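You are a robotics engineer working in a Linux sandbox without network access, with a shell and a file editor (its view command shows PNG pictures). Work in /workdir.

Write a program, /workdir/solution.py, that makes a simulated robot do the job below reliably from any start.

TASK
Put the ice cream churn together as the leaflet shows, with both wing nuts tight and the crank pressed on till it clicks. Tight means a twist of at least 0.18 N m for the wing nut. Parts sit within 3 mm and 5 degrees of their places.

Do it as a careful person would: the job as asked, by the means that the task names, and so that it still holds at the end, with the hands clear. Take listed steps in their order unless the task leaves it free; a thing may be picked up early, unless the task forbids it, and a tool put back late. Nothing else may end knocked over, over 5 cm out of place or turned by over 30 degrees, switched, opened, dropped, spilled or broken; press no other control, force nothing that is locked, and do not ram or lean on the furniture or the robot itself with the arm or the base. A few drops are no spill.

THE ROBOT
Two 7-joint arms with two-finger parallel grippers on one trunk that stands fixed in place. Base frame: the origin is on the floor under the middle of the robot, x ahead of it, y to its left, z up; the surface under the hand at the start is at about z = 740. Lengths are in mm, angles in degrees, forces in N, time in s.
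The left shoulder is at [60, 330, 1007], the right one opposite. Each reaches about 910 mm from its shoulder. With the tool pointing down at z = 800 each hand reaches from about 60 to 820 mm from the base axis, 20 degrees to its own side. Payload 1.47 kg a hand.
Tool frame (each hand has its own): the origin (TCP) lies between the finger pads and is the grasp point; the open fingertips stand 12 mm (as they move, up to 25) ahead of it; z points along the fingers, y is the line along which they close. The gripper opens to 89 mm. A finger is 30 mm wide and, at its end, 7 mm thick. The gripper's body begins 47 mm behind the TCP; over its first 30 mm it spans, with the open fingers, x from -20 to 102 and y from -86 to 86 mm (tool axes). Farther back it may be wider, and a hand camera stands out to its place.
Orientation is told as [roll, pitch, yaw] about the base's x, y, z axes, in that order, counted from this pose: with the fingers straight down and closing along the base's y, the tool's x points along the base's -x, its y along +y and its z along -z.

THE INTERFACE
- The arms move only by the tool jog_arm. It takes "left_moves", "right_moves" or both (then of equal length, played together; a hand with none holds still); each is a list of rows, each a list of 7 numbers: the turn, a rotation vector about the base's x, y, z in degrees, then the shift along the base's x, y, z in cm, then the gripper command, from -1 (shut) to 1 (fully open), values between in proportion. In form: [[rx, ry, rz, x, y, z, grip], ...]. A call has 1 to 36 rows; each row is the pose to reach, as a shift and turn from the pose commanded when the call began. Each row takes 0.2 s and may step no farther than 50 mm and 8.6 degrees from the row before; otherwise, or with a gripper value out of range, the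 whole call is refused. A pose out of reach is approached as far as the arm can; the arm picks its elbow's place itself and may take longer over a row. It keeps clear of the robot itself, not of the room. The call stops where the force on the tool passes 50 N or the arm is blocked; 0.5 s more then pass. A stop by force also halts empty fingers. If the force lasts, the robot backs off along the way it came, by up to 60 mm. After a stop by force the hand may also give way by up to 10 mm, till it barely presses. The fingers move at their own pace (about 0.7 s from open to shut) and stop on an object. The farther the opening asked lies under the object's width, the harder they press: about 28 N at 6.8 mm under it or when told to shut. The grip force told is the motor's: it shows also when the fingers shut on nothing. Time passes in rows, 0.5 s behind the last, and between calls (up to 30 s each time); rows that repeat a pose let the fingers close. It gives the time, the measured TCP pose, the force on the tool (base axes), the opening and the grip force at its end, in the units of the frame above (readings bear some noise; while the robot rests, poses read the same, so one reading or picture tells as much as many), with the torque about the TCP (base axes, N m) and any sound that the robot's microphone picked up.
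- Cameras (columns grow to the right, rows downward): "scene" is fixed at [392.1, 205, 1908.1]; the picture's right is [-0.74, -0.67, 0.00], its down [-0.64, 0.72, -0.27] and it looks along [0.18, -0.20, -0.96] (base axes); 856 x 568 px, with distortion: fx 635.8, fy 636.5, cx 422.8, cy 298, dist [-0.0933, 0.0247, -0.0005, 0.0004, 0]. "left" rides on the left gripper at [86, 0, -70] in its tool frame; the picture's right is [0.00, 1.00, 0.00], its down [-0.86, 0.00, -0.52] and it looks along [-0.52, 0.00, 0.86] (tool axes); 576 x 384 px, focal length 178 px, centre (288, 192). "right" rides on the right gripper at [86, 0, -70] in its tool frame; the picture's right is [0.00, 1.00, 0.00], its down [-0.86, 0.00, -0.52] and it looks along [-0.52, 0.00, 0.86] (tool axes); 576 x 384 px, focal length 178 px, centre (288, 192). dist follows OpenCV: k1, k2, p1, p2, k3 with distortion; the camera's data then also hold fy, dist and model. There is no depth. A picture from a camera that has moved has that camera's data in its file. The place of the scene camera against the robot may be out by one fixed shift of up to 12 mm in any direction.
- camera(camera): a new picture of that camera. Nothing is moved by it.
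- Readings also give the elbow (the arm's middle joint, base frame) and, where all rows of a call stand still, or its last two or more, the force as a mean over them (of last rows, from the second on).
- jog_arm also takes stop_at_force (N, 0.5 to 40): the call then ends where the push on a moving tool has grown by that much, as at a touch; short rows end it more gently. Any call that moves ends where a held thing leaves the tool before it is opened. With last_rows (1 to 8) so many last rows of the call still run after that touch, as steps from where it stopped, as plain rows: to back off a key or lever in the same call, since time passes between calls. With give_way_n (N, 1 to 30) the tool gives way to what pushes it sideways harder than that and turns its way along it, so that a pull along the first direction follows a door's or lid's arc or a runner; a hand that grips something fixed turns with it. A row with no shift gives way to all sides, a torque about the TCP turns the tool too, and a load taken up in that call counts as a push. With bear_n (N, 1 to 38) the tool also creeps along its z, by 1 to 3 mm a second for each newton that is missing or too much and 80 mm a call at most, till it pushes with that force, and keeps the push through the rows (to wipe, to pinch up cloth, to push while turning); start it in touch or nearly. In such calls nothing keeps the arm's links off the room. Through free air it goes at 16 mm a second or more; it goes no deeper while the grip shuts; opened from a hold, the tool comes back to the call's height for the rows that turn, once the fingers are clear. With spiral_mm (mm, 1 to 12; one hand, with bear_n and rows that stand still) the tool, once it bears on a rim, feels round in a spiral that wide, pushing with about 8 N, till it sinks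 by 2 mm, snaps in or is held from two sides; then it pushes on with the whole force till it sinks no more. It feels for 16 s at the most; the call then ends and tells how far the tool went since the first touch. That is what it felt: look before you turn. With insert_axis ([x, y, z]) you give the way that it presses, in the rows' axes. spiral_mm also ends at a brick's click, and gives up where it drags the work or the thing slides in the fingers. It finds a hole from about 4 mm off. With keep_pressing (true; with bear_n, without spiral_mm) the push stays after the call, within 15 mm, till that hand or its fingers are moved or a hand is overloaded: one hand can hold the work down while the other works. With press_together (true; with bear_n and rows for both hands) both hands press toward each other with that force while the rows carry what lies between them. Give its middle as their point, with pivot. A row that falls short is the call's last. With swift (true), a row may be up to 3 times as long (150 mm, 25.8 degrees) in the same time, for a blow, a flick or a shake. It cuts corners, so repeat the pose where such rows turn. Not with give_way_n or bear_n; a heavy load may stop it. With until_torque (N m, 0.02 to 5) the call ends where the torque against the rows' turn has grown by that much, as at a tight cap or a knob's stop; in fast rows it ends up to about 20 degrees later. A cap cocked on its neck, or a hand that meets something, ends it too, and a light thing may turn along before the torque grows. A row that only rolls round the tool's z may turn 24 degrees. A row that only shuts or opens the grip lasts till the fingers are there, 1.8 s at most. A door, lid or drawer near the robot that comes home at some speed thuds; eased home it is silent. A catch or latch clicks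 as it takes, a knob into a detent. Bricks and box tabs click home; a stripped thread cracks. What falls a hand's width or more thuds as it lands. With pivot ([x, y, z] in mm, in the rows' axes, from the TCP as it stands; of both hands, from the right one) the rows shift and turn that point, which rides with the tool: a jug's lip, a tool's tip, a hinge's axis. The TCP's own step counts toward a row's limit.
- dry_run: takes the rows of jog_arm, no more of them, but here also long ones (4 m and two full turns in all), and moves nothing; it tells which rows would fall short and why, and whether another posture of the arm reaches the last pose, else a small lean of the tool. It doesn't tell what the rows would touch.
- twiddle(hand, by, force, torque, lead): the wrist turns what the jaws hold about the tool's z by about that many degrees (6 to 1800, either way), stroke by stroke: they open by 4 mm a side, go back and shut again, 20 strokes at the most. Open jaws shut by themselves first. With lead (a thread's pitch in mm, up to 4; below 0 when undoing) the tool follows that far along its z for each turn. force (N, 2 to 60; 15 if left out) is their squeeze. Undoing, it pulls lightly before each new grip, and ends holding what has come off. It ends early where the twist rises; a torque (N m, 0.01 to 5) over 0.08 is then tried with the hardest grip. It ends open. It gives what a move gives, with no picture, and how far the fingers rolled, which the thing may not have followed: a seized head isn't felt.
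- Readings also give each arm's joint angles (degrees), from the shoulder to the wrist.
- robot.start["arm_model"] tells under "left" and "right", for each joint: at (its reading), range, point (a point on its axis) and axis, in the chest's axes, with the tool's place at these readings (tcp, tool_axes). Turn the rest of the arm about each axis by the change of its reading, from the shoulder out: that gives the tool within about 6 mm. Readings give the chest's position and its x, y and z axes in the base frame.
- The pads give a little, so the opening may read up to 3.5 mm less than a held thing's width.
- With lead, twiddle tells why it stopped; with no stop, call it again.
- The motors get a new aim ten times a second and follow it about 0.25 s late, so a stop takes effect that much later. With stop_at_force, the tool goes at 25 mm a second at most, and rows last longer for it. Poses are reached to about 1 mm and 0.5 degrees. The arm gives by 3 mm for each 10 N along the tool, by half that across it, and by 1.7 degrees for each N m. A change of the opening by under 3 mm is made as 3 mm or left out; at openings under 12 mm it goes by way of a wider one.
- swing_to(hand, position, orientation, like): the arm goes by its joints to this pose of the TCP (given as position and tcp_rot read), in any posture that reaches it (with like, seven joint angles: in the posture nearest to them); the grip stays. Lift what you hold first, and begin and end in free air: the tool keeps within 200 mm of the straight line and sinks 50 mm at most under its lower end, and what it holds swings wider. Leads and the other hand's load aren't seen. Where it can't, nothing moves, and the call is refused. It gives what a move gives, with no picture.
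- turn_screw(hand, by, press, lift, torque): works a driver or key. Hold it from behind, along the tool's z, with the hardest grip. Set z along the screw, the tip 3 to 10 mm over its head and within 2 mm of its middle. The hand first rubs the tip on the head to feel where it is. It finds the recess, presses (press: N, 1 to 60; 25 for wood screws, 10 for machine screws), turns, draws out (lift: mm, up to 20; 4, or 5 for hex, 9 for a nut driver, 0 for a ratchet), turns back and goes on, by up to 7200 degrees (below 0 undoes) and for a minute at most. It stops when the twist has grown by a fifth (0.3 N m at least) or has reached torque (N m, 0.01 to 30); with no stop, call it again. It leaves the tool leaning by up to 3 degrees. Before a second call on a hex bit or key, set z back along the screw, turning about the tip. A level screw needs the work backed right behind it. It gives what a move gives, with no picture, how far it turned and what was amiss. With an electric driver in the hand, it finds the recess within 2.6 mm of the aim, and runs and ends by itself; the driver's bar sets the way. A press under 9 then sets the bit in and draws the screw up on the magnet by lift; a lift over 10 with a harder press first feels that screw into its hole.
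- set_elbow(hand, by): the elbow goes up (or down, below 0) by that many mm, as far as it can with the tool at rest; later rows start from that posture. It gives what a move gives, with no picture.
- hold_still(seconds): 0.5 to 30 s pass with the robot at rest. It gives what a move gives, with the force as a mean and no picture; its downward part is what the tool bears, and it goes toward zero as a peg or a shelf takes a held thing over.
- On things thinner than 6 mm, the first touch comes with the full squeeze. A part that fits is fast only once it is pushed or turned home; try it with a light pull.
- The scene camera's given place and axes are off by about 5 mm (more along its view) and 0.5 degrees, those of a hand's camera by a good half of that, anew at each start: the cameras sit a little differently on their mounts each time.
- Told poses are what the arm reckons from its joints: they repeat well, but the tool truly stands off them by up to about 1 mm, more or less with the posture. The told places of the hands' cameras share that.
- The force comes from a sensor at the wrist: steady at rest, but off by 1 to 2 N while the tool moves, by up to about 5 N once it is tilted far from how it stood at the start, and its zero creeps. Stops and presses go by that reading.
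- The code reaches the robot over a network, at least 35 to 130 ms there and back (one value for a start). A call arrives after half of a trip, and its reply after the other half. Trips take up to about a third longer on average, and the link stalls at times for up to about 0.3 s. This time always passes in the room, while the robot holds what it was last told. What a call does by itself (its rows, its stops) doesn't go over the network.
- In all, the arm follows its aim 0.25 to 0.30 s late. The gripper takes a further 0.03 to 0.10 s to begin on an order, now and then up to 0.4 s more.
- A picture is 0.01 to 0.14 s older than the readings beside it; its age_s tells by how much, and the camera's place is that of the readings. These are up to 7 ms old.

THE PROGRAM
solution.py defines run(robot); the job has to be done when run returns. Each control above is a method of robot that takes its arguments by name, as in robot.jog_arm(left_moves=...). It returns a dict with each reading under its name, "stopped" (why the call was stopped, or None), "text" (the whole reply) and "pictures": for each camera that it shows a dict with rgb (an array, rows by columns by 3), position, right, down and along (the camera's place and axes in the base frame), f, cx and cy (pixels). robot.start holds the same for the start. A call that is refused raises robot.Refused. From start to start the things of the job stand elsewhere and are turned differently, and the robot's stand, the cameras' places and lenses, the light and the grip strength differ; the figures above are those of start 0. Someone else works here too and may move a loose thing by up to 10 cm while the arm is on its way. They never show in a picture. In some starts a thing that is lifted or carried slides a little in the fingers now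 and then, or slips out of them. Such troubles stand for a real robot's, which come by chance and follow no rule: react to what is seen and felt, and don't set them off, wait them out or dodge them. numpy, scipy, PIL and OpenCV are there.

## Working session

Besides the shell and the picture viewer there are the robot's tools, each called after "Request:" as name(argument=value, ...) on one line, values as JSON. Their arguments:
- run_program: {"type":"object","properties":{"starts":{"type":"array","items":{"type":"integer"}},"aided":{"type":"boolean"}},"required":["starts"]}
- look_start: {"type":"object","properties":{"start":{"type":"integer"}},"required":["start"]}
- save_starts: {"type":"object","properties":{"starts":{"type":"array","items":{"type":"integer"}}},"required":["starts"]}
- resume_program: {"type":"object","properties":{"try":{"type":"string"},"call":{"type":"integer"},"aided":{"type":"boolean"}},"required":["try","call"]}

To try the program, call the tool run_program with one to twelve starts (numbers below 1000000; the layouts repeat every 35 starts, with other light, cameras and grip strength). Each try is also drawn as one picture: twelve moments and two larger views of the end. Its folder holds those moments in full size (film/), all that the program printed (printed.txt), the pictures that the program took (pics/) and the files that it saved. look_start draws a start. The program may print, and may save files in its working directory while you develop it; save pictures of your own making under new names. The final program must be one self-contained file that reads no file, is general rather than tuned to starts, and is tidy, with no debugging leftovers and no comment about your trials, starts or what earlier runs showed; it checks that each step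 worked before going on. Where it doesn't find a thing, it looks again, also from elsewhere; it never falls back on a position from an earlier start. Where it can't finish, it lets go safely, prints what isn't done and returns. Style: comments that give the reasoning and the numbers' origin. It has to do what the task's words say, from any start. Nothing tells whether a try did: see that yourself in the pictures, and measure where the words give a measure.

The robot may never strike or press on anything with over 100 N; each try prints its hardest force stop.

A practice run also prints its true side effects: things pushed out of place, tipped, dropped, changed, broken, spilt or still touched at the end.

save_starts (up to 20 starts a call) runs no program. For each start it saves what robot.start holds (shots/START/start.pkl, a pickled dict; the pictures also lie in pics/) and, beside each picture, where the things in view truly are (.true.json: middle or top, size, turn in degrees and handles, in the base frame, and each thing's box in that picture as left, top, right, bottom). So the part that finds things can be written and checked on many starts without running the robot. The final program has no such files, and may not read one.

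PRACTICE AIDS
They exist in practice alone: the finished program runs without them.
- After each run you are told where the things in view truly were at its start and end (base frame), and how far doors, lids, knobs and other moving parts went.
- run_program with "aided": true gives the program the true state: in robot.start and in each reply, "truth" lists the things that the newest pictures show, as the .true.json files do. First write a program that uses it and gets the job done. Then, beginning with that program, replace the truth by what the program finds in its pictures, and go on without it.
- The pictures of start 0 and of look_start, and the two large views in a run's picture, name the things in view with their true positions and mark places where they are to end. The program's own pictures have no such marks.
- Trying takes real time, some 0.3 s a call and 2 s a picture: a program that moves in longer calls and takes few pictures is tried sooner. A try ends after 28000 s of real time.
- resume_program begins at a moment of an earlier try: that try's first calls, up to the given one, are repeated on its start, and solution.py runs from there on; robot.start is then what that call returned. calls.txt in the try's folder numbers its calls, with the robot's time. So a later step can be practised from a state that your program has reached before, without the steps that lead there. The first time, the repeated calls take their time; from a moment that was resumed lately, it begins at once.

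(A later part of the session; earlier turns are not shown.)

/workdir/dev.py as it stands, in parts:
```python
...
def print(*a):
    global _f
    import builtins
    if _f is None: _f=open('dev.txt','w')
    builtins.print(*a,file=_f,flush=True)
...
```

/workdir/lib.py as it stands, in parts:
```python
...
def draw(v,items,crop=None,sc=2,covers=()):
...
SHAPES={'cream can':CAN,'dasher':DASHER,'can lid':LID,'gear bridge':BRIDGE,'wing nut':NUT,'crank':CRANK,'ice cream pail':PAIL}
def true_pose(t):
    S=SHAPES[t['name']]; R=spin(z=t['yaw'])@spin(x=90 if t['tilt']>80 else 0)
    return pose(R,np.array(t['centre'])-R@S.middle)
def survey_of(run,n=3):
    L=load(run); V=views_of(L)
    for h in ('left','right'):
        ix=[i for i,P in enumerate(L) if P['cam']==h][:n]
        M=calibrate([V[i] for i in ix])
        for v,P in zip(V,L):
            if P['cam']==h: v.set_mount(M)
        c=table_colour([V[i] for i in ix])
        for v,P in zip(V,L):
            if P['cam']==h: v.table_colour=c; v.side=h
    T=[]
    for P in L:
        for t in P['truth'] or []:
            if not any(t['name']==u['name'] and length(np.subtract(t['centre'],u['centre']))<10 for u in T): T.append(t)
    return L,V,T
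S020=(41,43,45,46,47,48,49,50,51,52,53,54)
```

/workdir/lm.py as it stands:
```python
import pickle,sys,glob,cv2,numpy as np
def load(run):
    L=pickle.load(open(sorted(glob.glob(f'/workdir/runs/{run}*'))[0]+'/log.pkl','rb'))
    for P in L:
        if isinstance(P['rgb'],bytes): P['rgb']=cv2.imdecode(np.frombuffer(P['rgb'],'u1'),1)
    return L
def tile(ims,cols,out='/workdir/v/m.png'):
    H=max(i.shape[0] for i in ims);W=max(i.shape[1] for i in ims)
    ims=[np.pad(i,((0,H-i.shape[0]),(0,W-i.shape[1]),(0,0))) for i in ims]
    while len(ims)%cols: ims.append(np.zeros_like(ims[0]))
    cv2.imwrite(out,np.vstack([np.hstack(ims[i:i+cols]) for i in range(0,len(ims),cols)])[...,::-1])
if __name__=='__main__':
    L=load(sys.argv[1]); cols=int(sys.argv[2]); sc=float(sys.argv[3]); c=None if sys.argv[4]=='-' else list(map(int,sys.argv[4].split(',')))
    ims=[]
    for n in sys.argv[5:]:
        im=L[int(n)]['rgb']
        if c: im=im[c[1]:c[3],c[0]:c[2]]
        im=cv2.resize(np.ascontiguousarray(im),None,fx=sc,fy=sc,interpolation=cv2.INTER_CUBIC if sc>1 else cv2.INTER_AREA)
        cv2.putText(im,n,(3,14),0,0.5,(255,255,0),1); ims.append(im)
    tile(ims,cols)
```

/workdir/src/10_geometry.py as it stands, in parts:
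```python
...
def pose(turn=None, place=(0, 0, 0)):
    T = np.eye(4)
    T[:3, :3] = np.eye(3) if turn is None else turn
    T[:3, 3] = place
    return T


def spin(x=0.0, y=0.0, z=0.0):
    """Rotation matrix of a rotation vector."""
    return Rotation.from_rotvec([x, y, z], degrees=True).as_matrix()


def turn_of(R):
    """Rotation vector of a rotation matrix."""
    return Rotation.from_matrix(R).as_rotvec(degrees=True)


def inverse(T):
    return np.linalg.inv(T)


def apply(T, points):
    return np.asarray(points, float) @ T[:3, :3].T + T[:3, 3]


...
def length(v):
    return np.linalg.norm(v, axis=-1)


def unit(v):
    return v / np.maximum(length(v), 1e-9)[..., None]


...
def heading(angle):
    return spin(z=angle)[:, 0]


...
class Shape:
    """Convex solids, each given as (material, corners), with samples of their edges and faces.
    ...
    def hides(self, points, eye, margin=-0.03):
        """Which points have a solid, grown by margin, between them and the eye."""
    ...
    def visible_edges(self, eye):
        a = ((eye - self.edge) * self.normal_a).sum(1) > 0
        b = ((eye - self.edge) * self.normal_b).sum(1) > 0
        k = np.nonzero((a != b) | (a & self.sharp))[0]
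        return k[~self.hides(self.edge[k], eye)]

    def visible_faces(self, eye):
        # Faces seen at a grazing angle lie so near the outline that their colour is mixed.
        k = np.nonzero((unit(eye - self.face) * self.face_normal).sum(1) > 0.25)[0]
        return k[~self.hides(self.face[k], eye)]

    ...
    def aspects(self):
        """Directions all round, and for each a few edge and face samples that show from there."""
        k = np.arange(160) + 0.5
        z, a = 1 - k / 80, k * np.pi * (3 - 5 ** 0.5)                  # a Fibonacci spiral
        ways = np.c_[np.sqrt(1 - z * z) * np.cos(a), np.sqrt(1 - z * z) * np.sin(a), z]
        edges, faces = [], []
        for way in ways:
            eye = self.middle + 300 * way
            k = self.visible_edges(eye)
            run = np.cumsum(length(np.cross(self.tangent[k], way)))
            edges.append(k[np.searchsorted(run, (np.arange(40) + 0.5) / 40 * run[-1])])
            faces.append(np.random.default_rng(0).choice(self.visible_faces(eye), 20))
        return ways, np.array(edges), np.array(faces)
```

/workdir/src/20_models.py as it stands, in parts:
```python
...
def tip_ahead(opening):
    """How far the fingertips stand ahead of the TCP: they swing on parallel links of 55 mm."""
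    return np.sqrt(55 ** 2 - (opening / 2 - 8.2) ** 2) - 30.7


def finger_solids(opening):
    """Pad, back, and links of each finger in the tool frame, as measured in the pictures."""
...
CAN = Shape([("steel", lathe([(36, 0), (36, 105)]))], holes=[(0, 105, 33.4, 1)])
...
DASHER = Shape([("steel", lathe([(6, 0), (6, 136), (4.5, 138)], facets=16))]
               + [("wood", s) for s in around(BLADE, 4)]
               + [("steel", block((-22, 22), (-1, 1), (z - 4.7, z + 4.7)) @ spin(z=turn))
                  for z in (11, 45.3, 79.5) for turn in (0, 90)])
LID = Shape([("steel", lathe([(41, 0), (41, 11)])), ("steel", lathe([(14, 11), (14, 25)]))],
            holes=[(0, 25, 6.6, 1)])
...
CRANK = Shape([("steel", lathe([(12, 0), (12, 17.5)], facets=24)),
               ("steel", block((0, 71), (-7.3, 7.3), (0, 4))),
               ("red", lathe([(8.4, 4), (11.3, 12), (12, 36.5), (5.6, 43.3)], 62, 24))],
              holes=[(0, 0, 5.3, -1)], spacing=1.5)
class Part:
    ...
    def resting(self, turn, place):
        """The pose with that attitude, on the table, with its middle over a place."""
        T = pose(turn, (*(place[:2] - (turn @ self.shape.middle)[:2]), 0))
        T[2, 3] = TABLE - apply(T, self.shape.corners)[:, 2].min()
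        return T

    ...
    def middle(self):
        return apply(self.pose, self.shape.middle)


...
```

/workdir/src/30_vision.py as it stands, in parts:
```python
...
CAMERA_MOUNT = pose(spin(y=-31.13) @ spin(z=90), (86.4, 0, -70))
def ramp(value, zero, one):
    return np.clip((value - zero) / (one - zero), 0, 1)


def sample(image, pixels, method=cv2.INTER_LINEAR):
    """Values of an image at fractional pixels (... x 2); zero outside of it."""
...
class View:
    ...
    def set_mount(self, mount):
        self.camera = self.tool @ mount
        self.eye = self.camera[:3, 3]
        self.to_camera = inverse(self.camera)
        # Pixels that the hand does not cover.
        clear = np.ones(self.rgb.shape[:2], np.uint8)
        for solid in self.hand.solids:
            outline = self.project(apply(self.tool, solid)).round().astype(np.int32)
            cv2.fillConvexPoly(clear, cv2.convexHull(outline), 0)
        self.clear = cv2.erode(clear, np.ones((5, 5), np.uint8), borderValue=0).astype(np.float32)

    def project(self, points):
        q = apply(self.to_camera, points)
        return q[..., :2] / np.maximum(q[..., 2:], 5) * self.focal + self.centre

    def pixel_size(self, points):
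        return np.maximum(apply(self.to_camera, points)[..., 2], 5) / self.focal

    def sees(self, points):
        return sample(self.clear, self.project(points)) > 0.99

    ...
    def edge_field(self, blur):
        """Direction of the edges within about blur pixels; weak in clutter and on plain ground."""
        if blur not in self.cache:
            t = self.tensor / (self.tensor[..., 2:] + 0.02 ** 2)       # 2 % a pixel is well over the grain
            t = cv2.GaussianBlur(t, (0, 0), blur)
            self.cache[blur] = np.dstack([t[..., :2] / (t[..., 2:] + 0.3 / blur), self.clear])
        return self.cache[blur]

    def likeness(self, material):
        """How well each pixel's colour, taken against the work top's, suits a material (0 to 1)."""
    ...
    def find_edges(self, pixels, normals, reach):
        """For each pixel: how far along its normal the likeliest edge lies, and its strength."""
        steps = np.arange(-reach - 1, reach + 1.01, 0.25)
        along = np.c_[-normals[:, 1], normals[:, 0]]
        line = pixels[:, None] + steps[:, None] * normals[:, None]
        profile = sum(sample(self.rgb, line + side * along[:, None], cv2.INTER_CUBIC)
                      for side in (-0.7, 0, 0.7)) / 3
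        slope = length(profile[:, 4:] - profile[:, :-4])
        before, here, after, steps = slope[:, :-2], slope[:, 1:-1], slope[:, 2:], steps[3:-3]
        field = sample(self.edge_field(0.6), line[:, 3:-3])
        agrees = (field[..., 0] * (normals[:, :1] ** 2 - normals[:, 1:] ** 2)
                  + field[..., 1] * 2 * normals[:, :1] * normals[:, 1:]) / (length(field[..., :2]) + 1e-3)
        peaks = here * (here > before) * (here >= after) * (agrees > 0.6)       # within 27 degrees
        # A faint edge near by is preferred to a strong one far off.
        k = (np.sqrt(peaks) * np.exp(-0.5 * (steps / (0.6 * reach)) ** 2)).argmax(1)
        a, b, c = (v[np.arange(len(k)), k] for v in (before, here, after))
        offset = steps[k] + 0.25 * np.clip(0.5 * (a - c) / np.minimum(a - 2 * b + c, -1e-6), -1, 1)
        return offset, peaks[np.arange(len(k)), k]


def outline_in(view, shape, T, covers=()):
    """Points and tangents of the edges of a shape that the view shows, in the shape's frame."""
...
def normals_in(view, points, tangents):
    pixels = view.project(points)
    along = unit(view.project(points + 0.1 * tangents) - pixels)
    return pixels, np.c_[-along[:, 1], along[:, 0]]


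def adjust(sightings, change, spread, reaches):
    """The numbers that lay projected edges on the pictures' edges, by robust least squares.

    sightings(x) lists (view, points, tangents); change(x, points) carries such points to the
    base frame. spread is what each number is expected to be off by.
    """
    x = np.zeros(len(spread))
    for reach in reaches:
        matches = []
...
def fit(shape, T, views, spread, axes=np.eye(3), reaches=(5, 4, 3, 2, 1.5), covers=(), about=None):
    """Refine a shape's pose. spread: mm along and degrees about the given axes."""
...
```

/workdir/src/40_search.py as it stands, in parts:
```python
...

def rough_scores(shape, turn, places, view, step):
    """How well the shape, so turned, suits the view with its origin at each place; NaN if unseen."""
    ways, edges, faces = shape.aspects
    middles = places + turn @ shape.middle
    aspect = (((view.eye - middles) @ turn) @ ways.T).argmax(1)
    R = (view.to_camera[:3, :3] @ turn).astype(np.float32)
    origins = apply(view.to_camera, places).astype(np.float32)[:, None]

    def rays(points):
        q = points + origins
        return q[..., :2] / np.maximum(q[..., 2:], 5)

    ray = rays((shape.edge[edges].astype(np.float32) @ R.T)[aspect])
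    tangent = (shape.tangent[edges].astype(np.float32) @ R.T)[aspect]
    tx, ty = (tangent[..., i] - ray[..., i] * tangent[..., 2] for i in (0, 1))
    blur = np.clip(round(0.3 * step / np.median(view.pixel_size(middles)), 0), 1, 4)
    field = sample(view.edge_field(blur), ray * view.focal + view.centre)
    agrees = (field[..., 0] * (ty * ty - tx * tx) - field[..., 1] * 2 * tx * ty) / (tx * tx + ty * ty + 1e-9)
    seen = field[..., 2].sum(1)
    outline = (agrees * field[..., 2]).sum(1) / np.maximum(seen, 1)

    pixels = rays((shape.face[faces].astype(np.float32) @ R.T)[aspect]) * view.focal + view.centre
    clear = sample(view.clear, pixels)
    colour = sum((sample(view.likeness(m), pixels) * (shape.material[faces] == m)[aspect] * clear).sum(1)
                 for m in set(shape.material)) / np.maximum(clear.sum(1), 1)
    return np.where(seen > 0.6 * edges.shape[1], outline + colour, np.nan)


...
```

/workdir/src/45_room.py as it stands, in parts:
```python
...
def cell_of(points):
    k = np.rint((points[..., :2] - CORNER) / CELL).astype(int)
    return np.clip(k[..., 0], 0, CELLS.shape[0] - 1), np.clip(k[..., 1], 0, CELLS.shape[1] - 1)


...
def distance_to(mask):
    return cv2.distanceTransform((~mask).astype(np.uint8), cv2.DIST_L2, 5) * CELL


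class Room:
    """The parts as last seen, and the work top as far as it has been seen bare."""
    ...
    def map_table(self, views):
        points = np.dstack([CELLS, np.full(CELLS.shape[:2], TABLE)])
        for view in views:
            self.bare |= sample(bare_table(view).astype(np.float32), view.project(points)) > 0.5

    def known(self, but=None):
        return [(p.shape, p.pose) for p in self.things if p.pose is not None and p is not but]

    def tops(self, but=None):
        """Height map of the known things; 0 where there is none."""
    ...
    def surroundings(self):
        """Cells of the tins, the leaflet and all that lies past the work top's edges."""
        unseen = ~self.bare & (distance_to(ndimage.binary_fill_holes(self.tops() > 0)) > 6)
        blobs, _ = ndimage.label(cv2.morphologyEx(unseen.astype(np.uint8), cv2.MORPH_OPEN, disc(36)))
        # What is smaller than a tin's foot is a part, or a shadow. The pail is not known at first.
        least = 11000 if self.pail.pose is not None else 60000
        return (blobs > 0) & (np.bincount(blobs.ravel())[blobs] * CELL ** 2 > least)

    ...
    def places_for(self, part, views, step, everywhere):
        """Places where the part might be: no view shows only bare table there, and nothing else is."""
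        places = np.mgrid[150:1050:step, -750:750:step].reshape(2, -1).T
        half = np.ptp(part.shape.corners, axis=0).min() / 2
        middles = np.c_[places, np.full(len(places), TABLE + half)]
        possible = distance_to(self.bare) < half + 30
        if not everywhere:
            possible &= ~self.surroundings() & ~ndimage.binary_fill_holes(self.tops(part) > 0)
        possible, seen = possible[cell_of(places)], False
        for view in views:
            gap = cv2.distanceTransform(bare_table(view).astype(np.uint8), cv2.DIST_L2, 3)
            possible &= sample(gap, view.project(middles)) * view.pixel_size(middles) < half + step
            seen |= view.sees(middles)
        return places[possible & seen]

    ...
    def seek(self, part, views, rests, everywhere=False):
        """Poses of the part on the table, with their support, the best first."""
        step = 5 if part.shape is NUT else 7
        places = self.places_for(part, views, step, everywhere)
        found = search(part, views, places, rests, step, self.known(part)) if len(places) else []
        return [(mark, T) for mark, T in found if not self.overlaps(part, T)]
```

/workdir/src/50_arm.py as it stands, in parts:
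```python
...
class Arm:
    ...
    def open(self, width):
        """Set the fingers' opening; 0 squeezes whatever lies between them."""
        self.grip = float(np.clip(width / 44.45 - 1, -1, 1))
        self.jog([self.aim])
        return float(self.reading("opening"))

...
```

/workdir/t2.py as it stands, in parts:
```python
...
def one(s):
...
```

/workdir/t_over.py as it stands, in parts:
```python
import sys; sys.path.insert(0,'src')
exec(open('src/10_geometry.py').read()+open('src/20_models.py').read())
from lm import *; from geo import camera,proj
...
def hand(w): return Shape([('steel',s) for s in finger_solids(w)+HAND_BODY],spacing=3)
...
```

View /workdir/v/m.png

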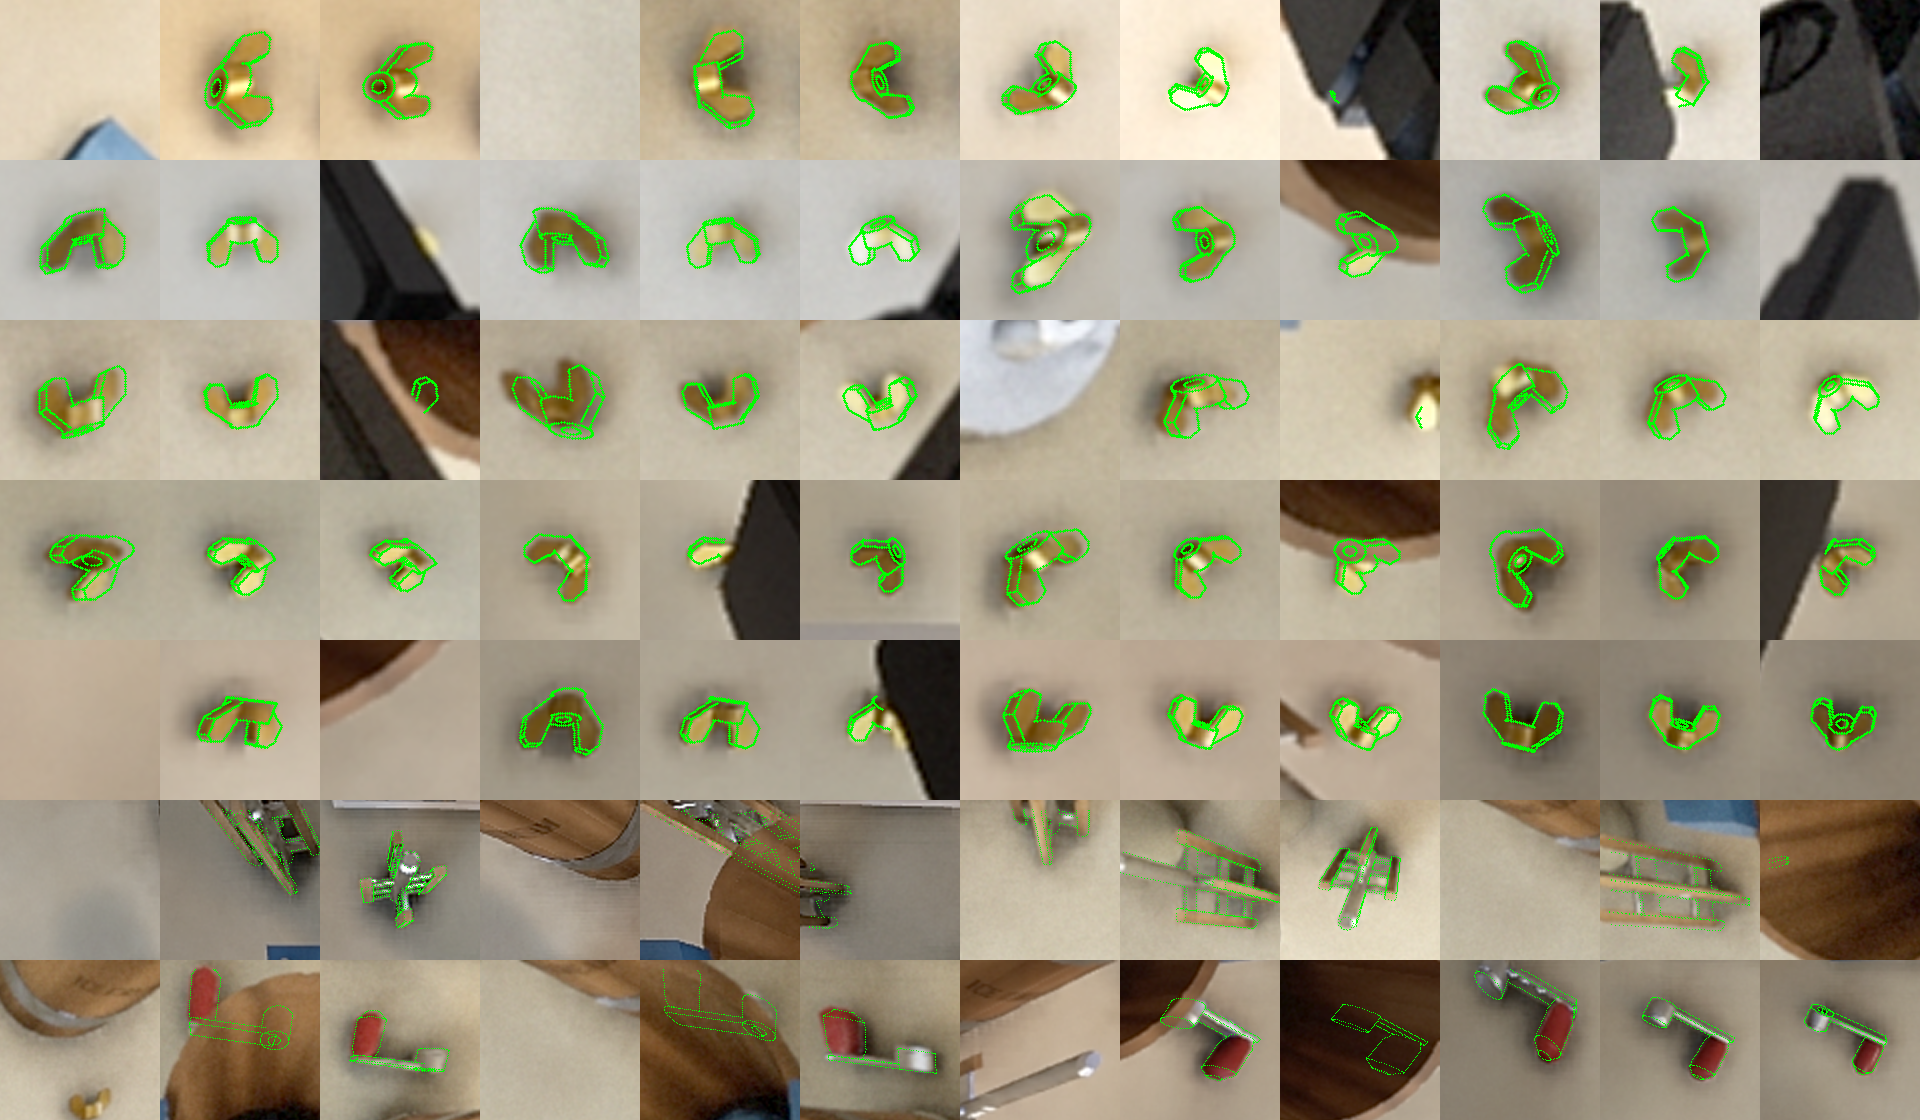

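```bash
cd /workdir; python3 - <<'E'
s=open('src/30_vision.py').read()
s=s.replace('''        # Pixels that the hand does not cover.
        clear = np.ones(self.rgb.shape[:2], np.uint8)
        for solid in self.hand.solids:
            outline = self.project(apply(self.tool, solid)).round().astype(np.int32)
            cv2.fillConvexPoly(clear, cv2.convexHull(outline), 0)
        self.clear = cv2.erode(clear, np.ones((5, 5), np.uint8), borderValue=0).astype(np.float32)
''','''        self.clear = self.uncovered([])

    def uncovered(self, covers):
        """Pixels that show neither the hand nor one of the covers, given as (shape, pose)."""
        clear = np.ones(self.rgb.shape[:2], np.uint8)
        for shape, T in [(self.hand, self.tool), *covers]:
            for solid in shape.solids:
                outline = self.project(apply(T, solid)).round().astype(np.int32)
                cv2.fillConvexPoly(clear, cv2.convexHull(outline), 0)
        return cv2.erode(clear, np.ones((5, 5), np.uint8), borderValue=0).astype(np.float32)
''')
s=s.replace("np.dstack([t[..., :2] / (t[..., 2:] + 0.3 / blur), self.clear])","t[..., :2] / (t[..., 2:] + 0.3 / blur)")
s=s.replace("(length(field[..., :2]) + 1e-3)","(length(field) + 1e-3)")
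open('src/30_vision.py','w').write(s)

s=open('src/10_geometry.py').read()
s=s.replace('''            faces.append(np.random.default_rng(0).choice(self.visible_faces(eye), 20))
''','''            k = self.visible_faces(eye)
            # A small patch of another colour tells as much as a large one.
            share = np.array([(self.material[k] == m).sum() for m in self.material[k]]) ** -0.7
            faces.append(np.random.default_rng(0).choice(k, 24, p=share / share.sum()))
''')
open('src/10_geometry.py','w').write(s)

s=open('src/40_search.py').read()
a=s.index('def rough_scores')
s=s[:a]+'''def rough_scores(shape, turn, places, view, clear, step):
    """How well the shape, so turned, suits the view with its origin at each place; NaN if unseen."""
    ways, edges, faces = shape.aspects
    middles = places + turn @ shape.middle
    aspect = (((view.eye - middles) @ turn) @ ways.T).argmax(1)
    R = (view.to_camera[:3, :3] @ turn).astype(np.float32)
    origins = apply(view.to_camera, places).astype(np.float32)[:, None]

    def rays(points):
        q = (points.astype(np.float32) @ R.T)[aspect] + origins
        return q[..., :2] / np.maximum(q[..., 2:], 5)

    ray = rays(shape.edge[edges])
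    tangent = (shape.tangent[edges].astype(np.float32) @ R.T)[aspect]
    tx, ty = (tangent[..., i] - ray[..., i] * tangent[..., 2] for i in (0, 1))
    blur = np.clip(round(0.3 * step / np.median(view.pixel_size(middles)), 0), 1, 4)
    pixels = ray * view.focal + view.centre
    field, seen = sample(view.edge_field(blur), pixels), sample(clear, pixels)
    agrees = (field[..., 0] * (ty * ty - tx * tx) - field[..., 1] * 2 * tx * ty) / (tx * tx + ty * ty + 1e-9)
    outline = (agrees * seen).sum(1) / np.maximum(seen.sum(1), 1)

    pixels = rays(shape.face[faces]) * view.focal + view.centre
    shown = sample(clear, pixels)
    colour = sum((sample(view.likeness(m), pixels) * (shape.material[faces] == m)[aspect] * shown).sum(1)
                 for m in set(shape.material)) / np.maximum(shown.sum(1), 1)
    return np.where(seen.mean(1) > 0.6, outline + 0.6 * colour, np.nan)


def agreement(shape, T, view, covers=()):
    """Share of the shape's edges that the picture has, its colours' likeness, and the share in view."""
    points, tangents = outline_in(view, shape, T, covers)
    if len(points) < 10:
        return 0.0, 0.0, 0.0
    eye = apply(inverse(T), view.eye)
    shown = len(points) / len(shape.visible_edges(eye))
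    tangents = tangents @ T[:3, :3].T
    points = apply(T, points)
    offset, strength = view.find_edges(*normals_in(view, points, tangents), 1.5)
    weight = length(np.cross(tangents, unit(points - view.eye)))
    edges = np.average(ramp(strength, 1.5, 6) * ramp(np.abs(offset), 1.4, 0.5), weights=weight)
    k = shape.visible_faces(eye)
    k = k[view.sees(apply(T, shape.face[k]))]
    for cover, place in covers:
        k = k[~cover.hides(apply(inverse(place) @ T, shape.face[k]), apply(inverse(place), view.eye))]
    pixels, materials = view.project(apply(T, shape.face[k])), shape.material[k]
    colours = [sample(view.likeness(m), pixels[materials == m]).mean()
               for m in set(materials) if (materials == m).mean() > 0.03]
    return edges, min(colours, default=0.0), shown


def support(shape, T, views, covers=()):
    """How well the pictures bear out a pose (0 to 1), from the best two that show it; None if none does."""
    marks = [edges * ramp(colour, 0.05, 0.4) * ramp(shown, 0, 0.6) for edges, colour, shown
             in (agreement(shape, T, view, covers) for view in views) if shown > 0.35]
    return np.mean(sorted(marks)[-2:]) if marks else None


def fit_on_table(part, T, views, covers=(), reaches=(5, 4, 3, 2, 1.5)):
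    """Refine place and heading. The height gives a little, as the arm's own reckoning may be off."""
    spread = [30, 30, 0.5, 0.01, 0.01, 20]
    return fit(part.shape, T, views, spread, reaches=reaches, covers=covers)


def search(part, views, places, rests, step, covers=(), tries=5):
    """The best poses of a part resting with its middle near one of the places: (support, pose)."""
    shape, found = part.shape, []
    masks = [view.uncovered(covers) for view in views]
    for rest in rests:
        period = part.period if abs(rest[2, 2]) > 0.999 else 360
        count = max(1, round(period / min(20, 75 * step / shape.radius)))
        guesses = []
        for yaw in np.arange(count) * period / count:
            T = part.resting(spin(z=yaw) @ rest, np.zeros(2))
            origins = np.c_[places, np.zeros(len(places))] + T[:3, 3]
            scores = np.array([rough_scores(shape, T[:3, :3], origins, view, clear, step)
                               for view, clear in zip(views, masks)])
            # A likeness in several views counts for more than one in a single view.
            scores = np.nansum(scores, axis=0) / (np.isfinite(scores).sum(0) + 0.3)
            guesses += [(scores[k], pose(T[:3, :3], origins[k])) for k in np.argsort(-scores)[:12]]
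        tried = []
        for score, T in sorted(guesses, key=lambda g: -g[0]):
            corners = apply(T, shape.corners[::7])
            if score <= 0 or len(tried) == tries:
                break
            if all(length(corners - other).max() > min(0.7 * shape.radius, 25) for other in tried):
                tried.append(corners)
                T = fit_on_table(part, T, views, covers)
                found.append((support(shape, T, views, covers) or 0.0, T))
    return sorted(found, key=lambda f: -f[0])
'''
open('src/40_search.py','w').write(s)

s=open('src/45_room.py').read()
s=s.replace('''            possible &= ~self.surroundings() & ~ndimage.binary_fill_holes(self.tops(part) > 0)
''','''            taken = self.surroundings() | ndimage.binary_fill_holes(self.tops(part) > 0)
            possible &= distance_to(taken) > 0.7 * half
''')
s=s.replace('''        possible, seen = possible[cell_of(places)], False
''','''        possible, seen = possible[cell_of(places)], False
        slack = {CAN: 45, LID: 15, CRANK: 20, DASHER: 15}.get(part.shape, step)     # steel mirrors the table
''')
s=s.replace("* view.pixel_size(middles) < half + step","* view.pixel_size(middles) < slack")
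open('src/45_room.py','w').write(s)
E
export OMP_NUM_THREADS=1 OPENBLAS_NUM_THREADS=1; time python3 t2.py
```

```text
41 pai 5s 0.79/0.47(0.5,-0) | bri 4s 0.83/0.51(0.4,-0) | can 1s 0.77/0.45(1.0,0) | lid 1s 0.80/0.46(0.7,0) | das 3s 0.60/0.36(0.8,0) | cra 4s 0.67/0.14(0.5,1) | fir 2s 0.70/0.49(1.2,1) | sec 1s 0.60/0.34(0.6,-1)
43 pai 5s 0.78/0.52(0.9,-0) | bri 3s 0.85/0.31(1.4,-1) | can 1s 0.82/--(1.4,0) | lid 1s 0.90/--(1.3,0) | das 4s 0.64/0.30(0.7,1) | cra 4s 0.67/0.00(1.0,-1) | fir 2s 0.75/0.51(0.7,0) | sec 1s 0.65/0.51(0.7,-3)
45 pai 3s 0.78/0.45(1.0,-0) | bri 3s 0.90/0.40(1.5,-0) | can 0s 0.92/0.43(0.8,0) | lid 0s 0.86/--(1.0,0) | das 2s 0.73/0.30(1.5,0) | cra 4s 0.74/0.00(1.7,-1) | fir 2s 0.71/0.48(1.5,0) | sec 2s 0.68/0.48(1.4,-0)
46 pai 3s 0.71/0.35(0.2,0) | bri 3s 0.86/0.44(1.2,0) | can 1s 0.77/0.39(1.7,0) | lid 0s 0.85/--(0.9,0) | das 3s 0.72/0.38(1.6,-0) | cra 4s 0.74/0.00(1.3,2) | fir 2s 0.70/0.44(0.7,-1) | sec 2s 0.69/0.50(1.5,0)
47 pai 3s 0.70/0.41(1.3,0) | bri 2s 0.82/0.27(1.5,-1) | can 0s 0.72/0.37(0.5,0) | lid 0s 0.81/--(0.8,0) | das 2s 0.64/0.26(0.8,0) | cra 3s 0.60/0.00(1.1,-0) | fir 1s 0.63/0.29(0.5,-0) | sec 1s 0.62/0.37(0.8,0)
48 pai 3s 0.73/0.43(0.9,-0) | bri 3s 0.89/0.50(1.9,0) | can 0s 0.89/0.42(1.3,0) | lid 0s 0.87/0.43(2.0,0) | das 2s 0.58/0.23(1.3,-1) | cra 3s 0.74/0.33(1.7,-1) | fir 2s 0.71/0.45(1.3,1) | sec 2s 0.70/0.50(1.5,0)
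49 pai 3s 0.75/0.43(0.9,-0) | bri 2s 0.80/0.34(1.2,0) | can 1s 0.94/0.39(1.2,0) | lid 0s 0.83/--(1.5,0) | das 2s 0.68/0.46(0.7,-0) | cra 4s 0.66/0.47(1.6,0) | fir 2s 0.70/0.45(1.7,0) | sec 2s 0.69/0.49(1.6,-0)
50 pai 3s 0.67/0.42(2.4,1) | bri 2s 0.60/0.37(1.8,-1) | can 0s 0.71/0.50(1.8,0) | lid 0s 0.81/--(2.1,0) | das 2s 0.60/0.40(0.9,0) | cra 3s 0.57/0.59(315.2,-60) | fir 2s 0.67/0.36(2.1,1) | sec 2s 0.65/0.41(3.3,2)
51 pai 3s 0.78/0.43(0.8,-0) | bri 2s 0.91/0.31(0.6,-0) | can 0s 0.80/0.46(2.4,0) | lid 0s 0.88/0.44(2.5,0) | das 2s 0.60/0.09(0.8,-0) | cra 3s 0.71/0.52(1.5,-0) | fir 2s 0.77/0.49(2.2,-0) | sec 2s 0.71/0.52(1.5,-0)
52 pai 3s 0.77/0.48(1.8,-0) | bri 2s 0.89/0.52(2.7,-0) | can 0s 0.83/0.45(1.3,0) | lid 0s 0.87/--(1.7,0) | das 2s 0.68/0.36(5.3,0) | cra 3s 0.61/0.40(2.9,-0) | fir 2s 0.67/0.45(2.0,-0) | sec 2s 0.63/0.45(1.5,1)
53 pai 3s 0.69/0.43(1.0,-0) | bri 2s 0.76/0.40(0.9,-0) | can 0s 0.81/--(1.7,0) | lid 0s 0.83/--(1.9,0) | das 1s 0.59/0.32(0.9,0) | cra 3s 0.67/0.00(1.8,-0) | fir 1s 0.66/0.37(1.4,-2) | sec 1s 0.59/0.37(1.7,-0)
54 pai 3s 0.71/0.42(0.6,0) | bri 2s 0.86/0.33(2.2,-0) | can 0s 0.77/0.41(0.8,0) | lid 0s 0.88/--(0.8,0) | das 2s 0.68/0.35(0.8,-1) | cra 3s 0.58/0.49(3.6,4) | fir 2s 0.67/0.54(0.5,-1) | sec 1s 0.67/0.41(1.4,1)
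real	1m40.591s
user	3m14.415s
sys	0m0.871s
```

```bash
cd /workdir; cat > t6.py <<'E'
from lib import *
ims=[]
for s,name,k in ((50,'crank',7),(54,'crank',7),(52,'dasher',2)):
    L,V,T=survey_of(f'020_start{s}'); room=Room(); room.map_table(V[:6])
    for p in room.things:
        for t in T:
            if SHAPES.get(t['name']) is p.shape and t['name']!=name: p.pose=true_pose(t)
    p=room.things[k]; m,Q=room.seek(p,V[:6],p.rests[:1])[0]
    print(Q[:3,3],np.array([agreement(p.shape,Q,v,room.known(p)) for v in V[:6]]).T)
    ims+=[draw(v,[(p.shape,Q)],50,3) for v in V[:6]]
tile(ims,6)
E
python3 t6.py
```

```text
[939.59 337.62 752.  ] [[0.   0.   0.59 0.   0.   0.  ]
 [0.   0.   0.85 0.   0.   0.  ]
 [0.   0.   0.59 0.   0.   0.  ]]
[ 625.19 -224.56  751.58] [[0.   0.5  0.   0.54 0.58 0.58]
 [0.   0.84 0.   0.92 0.87 0.85]
 [0.   0.84 0.   0.93 1.   1.  ]]
[711.33 317.16 739.7 ] [[0.   0.52 0.29 0.   0.84 0.38]
 [0.   0.72 0.4  0.   0.8  0.82]
 [0.   1.   1.   0.   0.61 0.03]]
```

View /workdir/v/m.png

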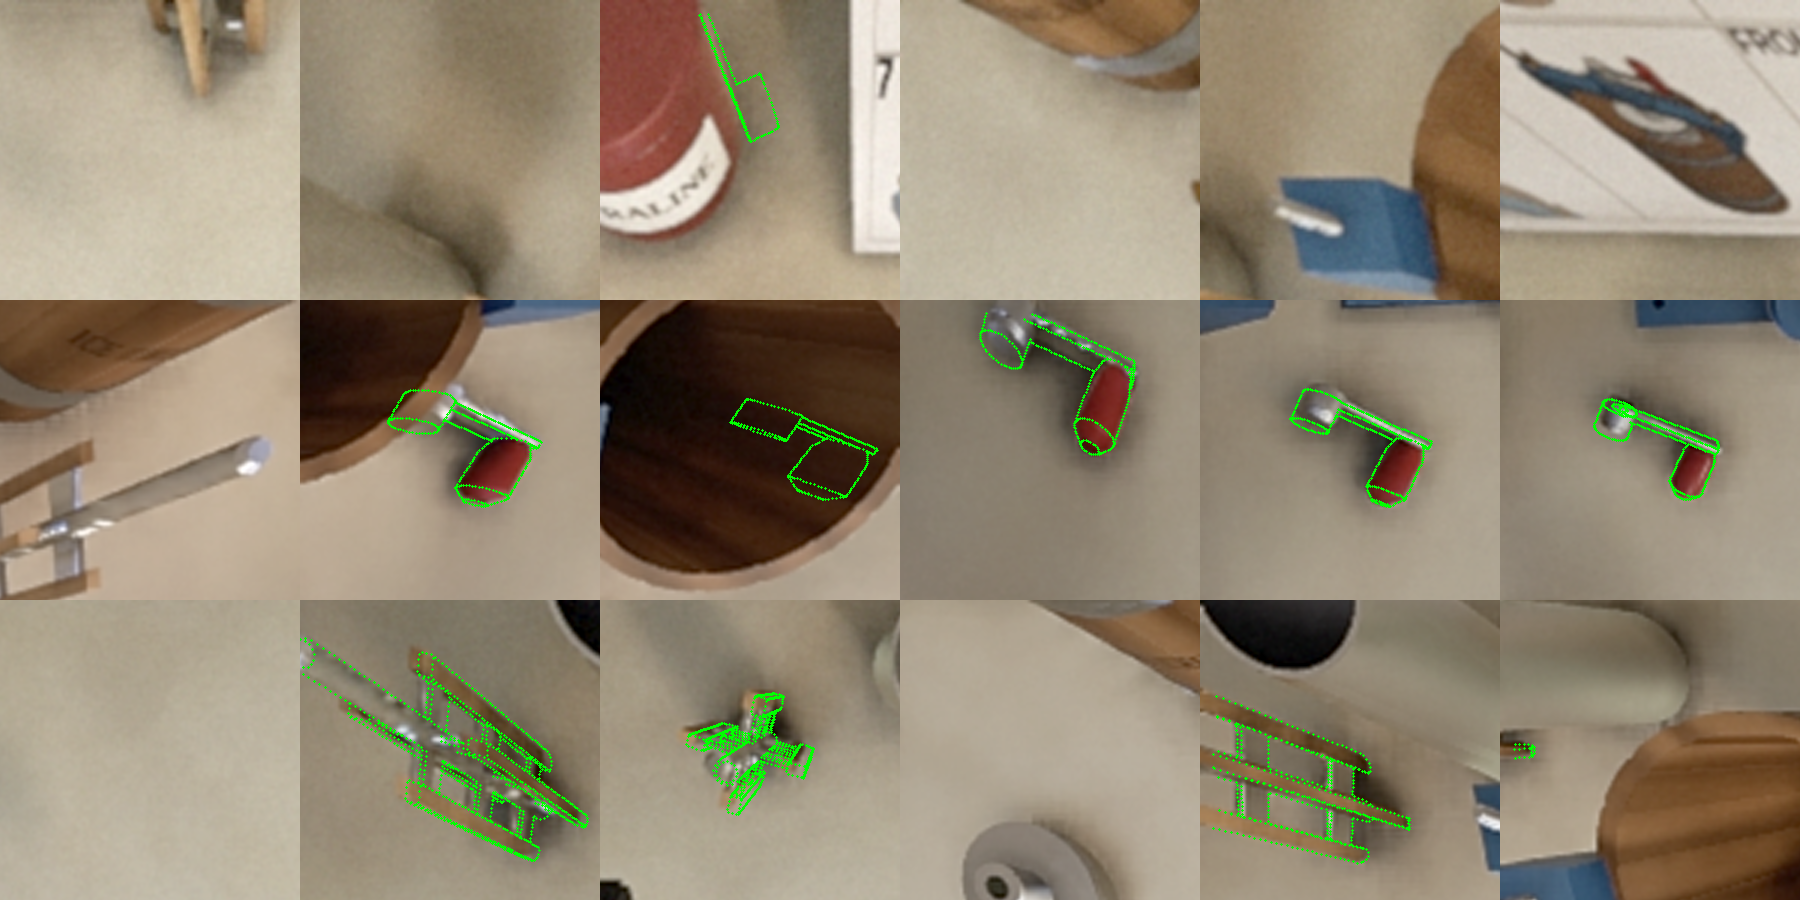

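```bash
cd /workdir; python3 - <<'E'
s=open('src/30_vision.py').read()
a=s.index('def adjust')
s=s[:a]+'''def adjust(sightings, spread, reaches):
    """The numbers that lay projected edges on the pictures' edges, by robust least squares.

    sightings(x) lists (view, carry, points, tangents), where carry(x) takes the points to the base
    frame. spread is what each number is expected to be off by; reaches are in pixels.
    """
    spread = np.array(spread, float)
    x = np.zeros(len(spread))
    for reach in reaches:
        matches = []
        for view, carry, points, tangents in sightings(x):
            if len(points) > 3:
                T = carry(x)
                pixels, normals = normals_in(view, apply(T, points), tangents @ T[:3, :3].T)
                offset, strength = view.find_edges(pixels, normals, reach)
                matches.append((view, carry, points, normals, (pixels * normals).sum(1) + offset, strength))
        if not matches:
            break

        def misses(y):
            return np.concatenate([(view.project(apply(carry(y), points)) * normals).sum(1) - target
                                   for view, carry, points, normals, target, _ in matches])

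        trust = ramp(np.concatenate([m[-1] for m in matches]), 3, 25)       # grey levels a pixel
        start, first = x, misses(x)
        slopes = np.array([(misses(x + 0.01 * d) - first) / 0.01 for d in np.eye(len(x))]).T
        for _ in range(4):
            miss = first + slopes @ (x - start)
            # Neighbouring samples share their errors, hence a whole pixel as each one's spread.
            weight = trust / (1 + (miss / (0.3 * reach)) ** 2) ** 2
            normal = (slopes.T * weight) @ slopes + np.diag(1 / spread ** 2)
            x = x - np.linalg.solve(normal, slopes.T @ (weight * miss) + x / spread ** 2)
    return x


def nudge(shift, turn, pivot):
    """A small motion: a rotation vector about a pivot, then a shift."""
    R = spin(*turn)
    return pose(R, pivot - R @ pivot + shift)


def fit(shape, T, views, spread, axes=np.eye(3), reaches=(5, 4, 3, 2, 1.5), covers=(), about=None):
    """Refine a shape's pose. spread: mm along and degrees about the given axes."""
    pivot = apply(T, shape.middle) if about is None else about

    def moved(x):
        return nudge(axes @ x[:3], axes @ x[3:], pivot) @ T

    return moved(adjust(lambda x: [(v, moved, *outline_in(v, shape, moved(x), covers)) for v in views],
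                        spread, reaches))


@functools.lru_cache(None)
def pad_outline(opening):
    """Points and tangents of the finger pads' outline; farther back the links join it."""
    pads = Shape([("hand", s) for s in finger_solids(opening)[::5]], spacing=0.7)
    eye = CAMERA_MOUNT[:3, 3]
    k = pads.visible_edges(eye)
    a, b = (((eye - pads.edge[k]) * n[k]).sum(1) > 0 for n in (pads.normal_a, pads.normal_b))
    k = k[(a != b) & (pads.edge[k, 2] > tip_ahead(opening) - 22)]
    return pads.edge[k], pads.tangent[k]


def calibrate(groups, things, reaches):
    """Correct the mounts of the cameras that took each group of views, and the things' poses.

    A camera sits some mm and tenths of a degree off its told place. Its own fingers show the
    shift; things on the table, seen from several places, show the turn.
    """
    count = len(groups)

    def error(x, k):
        return nudge(x[6 * k:6 * k + 3], x[6 * k + 3:6 * k + 6], CAMERA_MOUNT[:3, 3])

    def place(x, j):
        dx, dy, turn = x[6 * count + 3 * j:][:3]
        return nudge((dx, dy, 0), (0, 0, turn), things[j].middle) @ things[j].pose

    def carry(view, k, j, x):
        return view.tool @ inverse(error(x, k)) @ (np.eye(4) if j is None else inverse(view.tool) @ place(x, j))

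    sightings = []
    for k, views in enumerate(groups):
        for view in views:
            sightings.append((view, functools.partial(carry, view, k, None), *pad_outline(view.opening)))
            for j, thing in enumerate(things):
                covers = [(other.shape, other.pose) for other in things if other is not thing]
                points, tangents = outline_in(view, thing.shape, thing.pose, covers)
                sightings.append((view, functools.partial(carry, view, k, j), points[::2], tangents[::2]))
    turn = 0.5 if things else 0.25
    x = adjust(lambda x: sightings, [4, 4, 4, turn, turn, turn] * count + [5, 5, 5] * len(things), reaches)
    for thing, T in [(thing, place(x, j)) for j, thing in enumerate(things)]:
        thing.pose = T
    for k, views in enumerate(groups):
        for view in views:
            view.set_mount(error(x, k) @ view.mount)
'''
s=s.replace("        self.camera = self.tool @ mount\n","        self.mount, self.camera = mount, self.tool @ mount\n")
open('src/30_vision.py','w').write(s)

s=open('src/40_search.py').read()
s=s.replace('''    marks = [edges * ramp(colour, 0.05, 0.4) * ramp(shown, 0, 0.6) for edges, colour, shown
             in (agreement(shape, T, view, covers) for view in views) if shown > 0.35]''','''    marks = [edges * ramp(colour, 0.05, 0.4) * ramp(shown, 0.2, 0.8) for edges, colour, shown
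             in (agreement(shape, T, view, covers) for view in views) if shown > 0.5]''')
open('src/40_search.py','w').write(s)

s=open('lib.py').read()
s=s.replace('''        M=calibrate([V[i] for i in ix])
''','''        calibrate([[V[i] for i in ix]],[],(14,10,6,4,2,1.5)); M=V[ix[0]].mount
''')
open('lib.py','w').write(s)
E
cat > t7.py <<'E'
from lib import *
import time
from multiprocessing import Pool
def one(s):
    cv2.setNumThreads(1)
    L,V,T=survey_of(f'020_start{s}'); room=Room(); used=[]; Q={}
    for p in room.things:
        for t in T:
            if SHAPES.get(t['name']) is p.shape and t not in used and p.pose is None: p.pose=Q[p.name]=true_pose(t); used.append(t)
    th=[p for p in room.things if p.pose is not None]
    for p in th: p.pose=fit_on_table(p,p.pose,V[:6],room.known(p))
    def errs(): return np.array([(p.middle-apply(Q[p.name],p.shape.middle))[:2] for p in th])
    def close():
        E=[]
        for v,P in list(zip(V,L))[6:]:
            v.set_mount(V[0 if P['cam']=='left' else 3].mount)
            p=min(th,key=lambda p:length(p.middle[:2]-(v.tool[:3,3]+35*unit(v.tool[:3,0]*[1,1,0]))[:2]))
            X=fit_on_table(p,p.pose,[v],room.known(p)); E.append(length((apply(X,p.shape.middle)-apply(Q[p.name],p.shape.middle))[:2]))
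        return np.array(E)
    e0=errs(); c0=close(); t0=time.time(); m0=[V[i].mount for i in (0,3)]
    calibrate([V[:3],V[3:6]],th,(4,3,2,1.5)); dt=time.time()-t0
    e1=errs(); c1=close()
    return f"{s} {dt:.0f}s survey {length(e0).mean():.1f}->{length(e1).mean():.1f} (max {length(e1).max():.1f}) close {c0.mean():.1f}->{c1.mean():.1f} (max {c1.max():.1f}) rot "+' '.join(str(turn_of(V[i].mount[:3,:3]@CAMERA_MOUNT[:3,:3].T))+str(V[i].mount[:3,3]-CAMERA_MOUNT[:3,3]) for i in (0,3))
if __name__=='__main__':
    for r in Pool(2).imap(one,S020): print(r)
E
export OMP_NUM_THREADS=1 OPENBLAS_NUM_THREADS=1; time python3 t7.py
```

```text
41 1s survey 0.7->0.7 (max 1.4) close 0.7->0.7 (max 0.9) rot [-0.16 -0.02  0.13][-1.3  -2.6   1.68] [-0.09 -0.18 -0.1 ][-1.05  0.18  0.64]
43 1s survey 0.8->0.5 (max 0.7) close 1.1->0.8 (max 1.3) rot [-0.06  0.19  0.02][-1.49  1.28  1.28] [ 0.03 -0.05 -0.29][-1.01 -3.89 -1.68]
45 1s survey 1.2->0.5 (max 1.1) close 0.8->0.5 (max 0.8) rot [-0.28 -0.34 -0.17][ 1.76  0.94 -0.55] [ 0.03 -0.25 -0.03][ 0.32 -1.24  6.42]
46 1s survey 1.0->1.0 (max 2.2) close 0.6->0.9 (max 1.3) rot [ 0.08 -0.19  0.22][ 0.64  1.25 -2.43] [0.13 0.13 0.08][0.55 1.12 0.8 ]
47 1s survey 0.8->0.5 (max 0.8) close 0.7->0.6 (max 1.3) rot [ 0.12  0.01 -0.01][ 0.77 -0.18 -0.99] [-0.23  0.1   0.07][ 0.61 -2.44 -0.57]
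48 1s survey 1.3->0.5 (max 1.0) close 1.0->0.6 (max 0.9) rot [-0.23  0.02 -0.44][-1.97  2.5   3.3 ] [-0.07  0.07  0.03][ 5.37 -0.09  0.2 ]
49 1s survey 1.1->0.4 (max 0.7) close 0.9->0.6 (max 1.6) rot [-0.05 -0.1  -0.35][-1.19  2.91 -1.47] [-0.18 -0.24 -0.08][-1.29  0.71  5.64]
50 1s survey 2.1->0.9 (max 1.5) close 1.5->0.6 (max 1.3) rot [-0.22  0.02  0.02][-2.16 -0.88  0.7 ] [-0.01 -0.45 -0.28][-7.31 -0.69  6.26]
51 1s survey 1.2->0.8 (max 1.3) close 1.0->0.7 (max 1.5) rot [-0.2  -0.01 -0.04][ 0.74 -1.38 -1.66] [-0.2  -0.01 -0.29][ 2.46 -0.75  5.13]
52 1s survey 1.7->0.6 (max 1.1) close 1.5->0.9 (max 1.4) rot [-0.37  0.18  0.13][ 1.74 -0.17 -6.25] [ 0.2   0.45 -0.01][-1.87 -0.3   0.28]
53 1s survey 1.3->0.7 (max 1.2) close 1.0->0.8 (max 1.6) rot [-0.1  -0.25 -0.09][-1.37 -1.96 -1.75] [-0.15  0.03 -0.04][ 5.7   2.26 -1.78]
54 1s survey 0.8->0.7 (max 1.0) close 0.9->0.8 (max 1.2) rot [ 0.14 -0.08 -0.1 ][-0.34  2.22  3.29] [ 0.3   0.25 -0.26][-2.9  -1.33  0.53]
real	0m17.328s
user	0m32.450s
sys	0m0.790s
```

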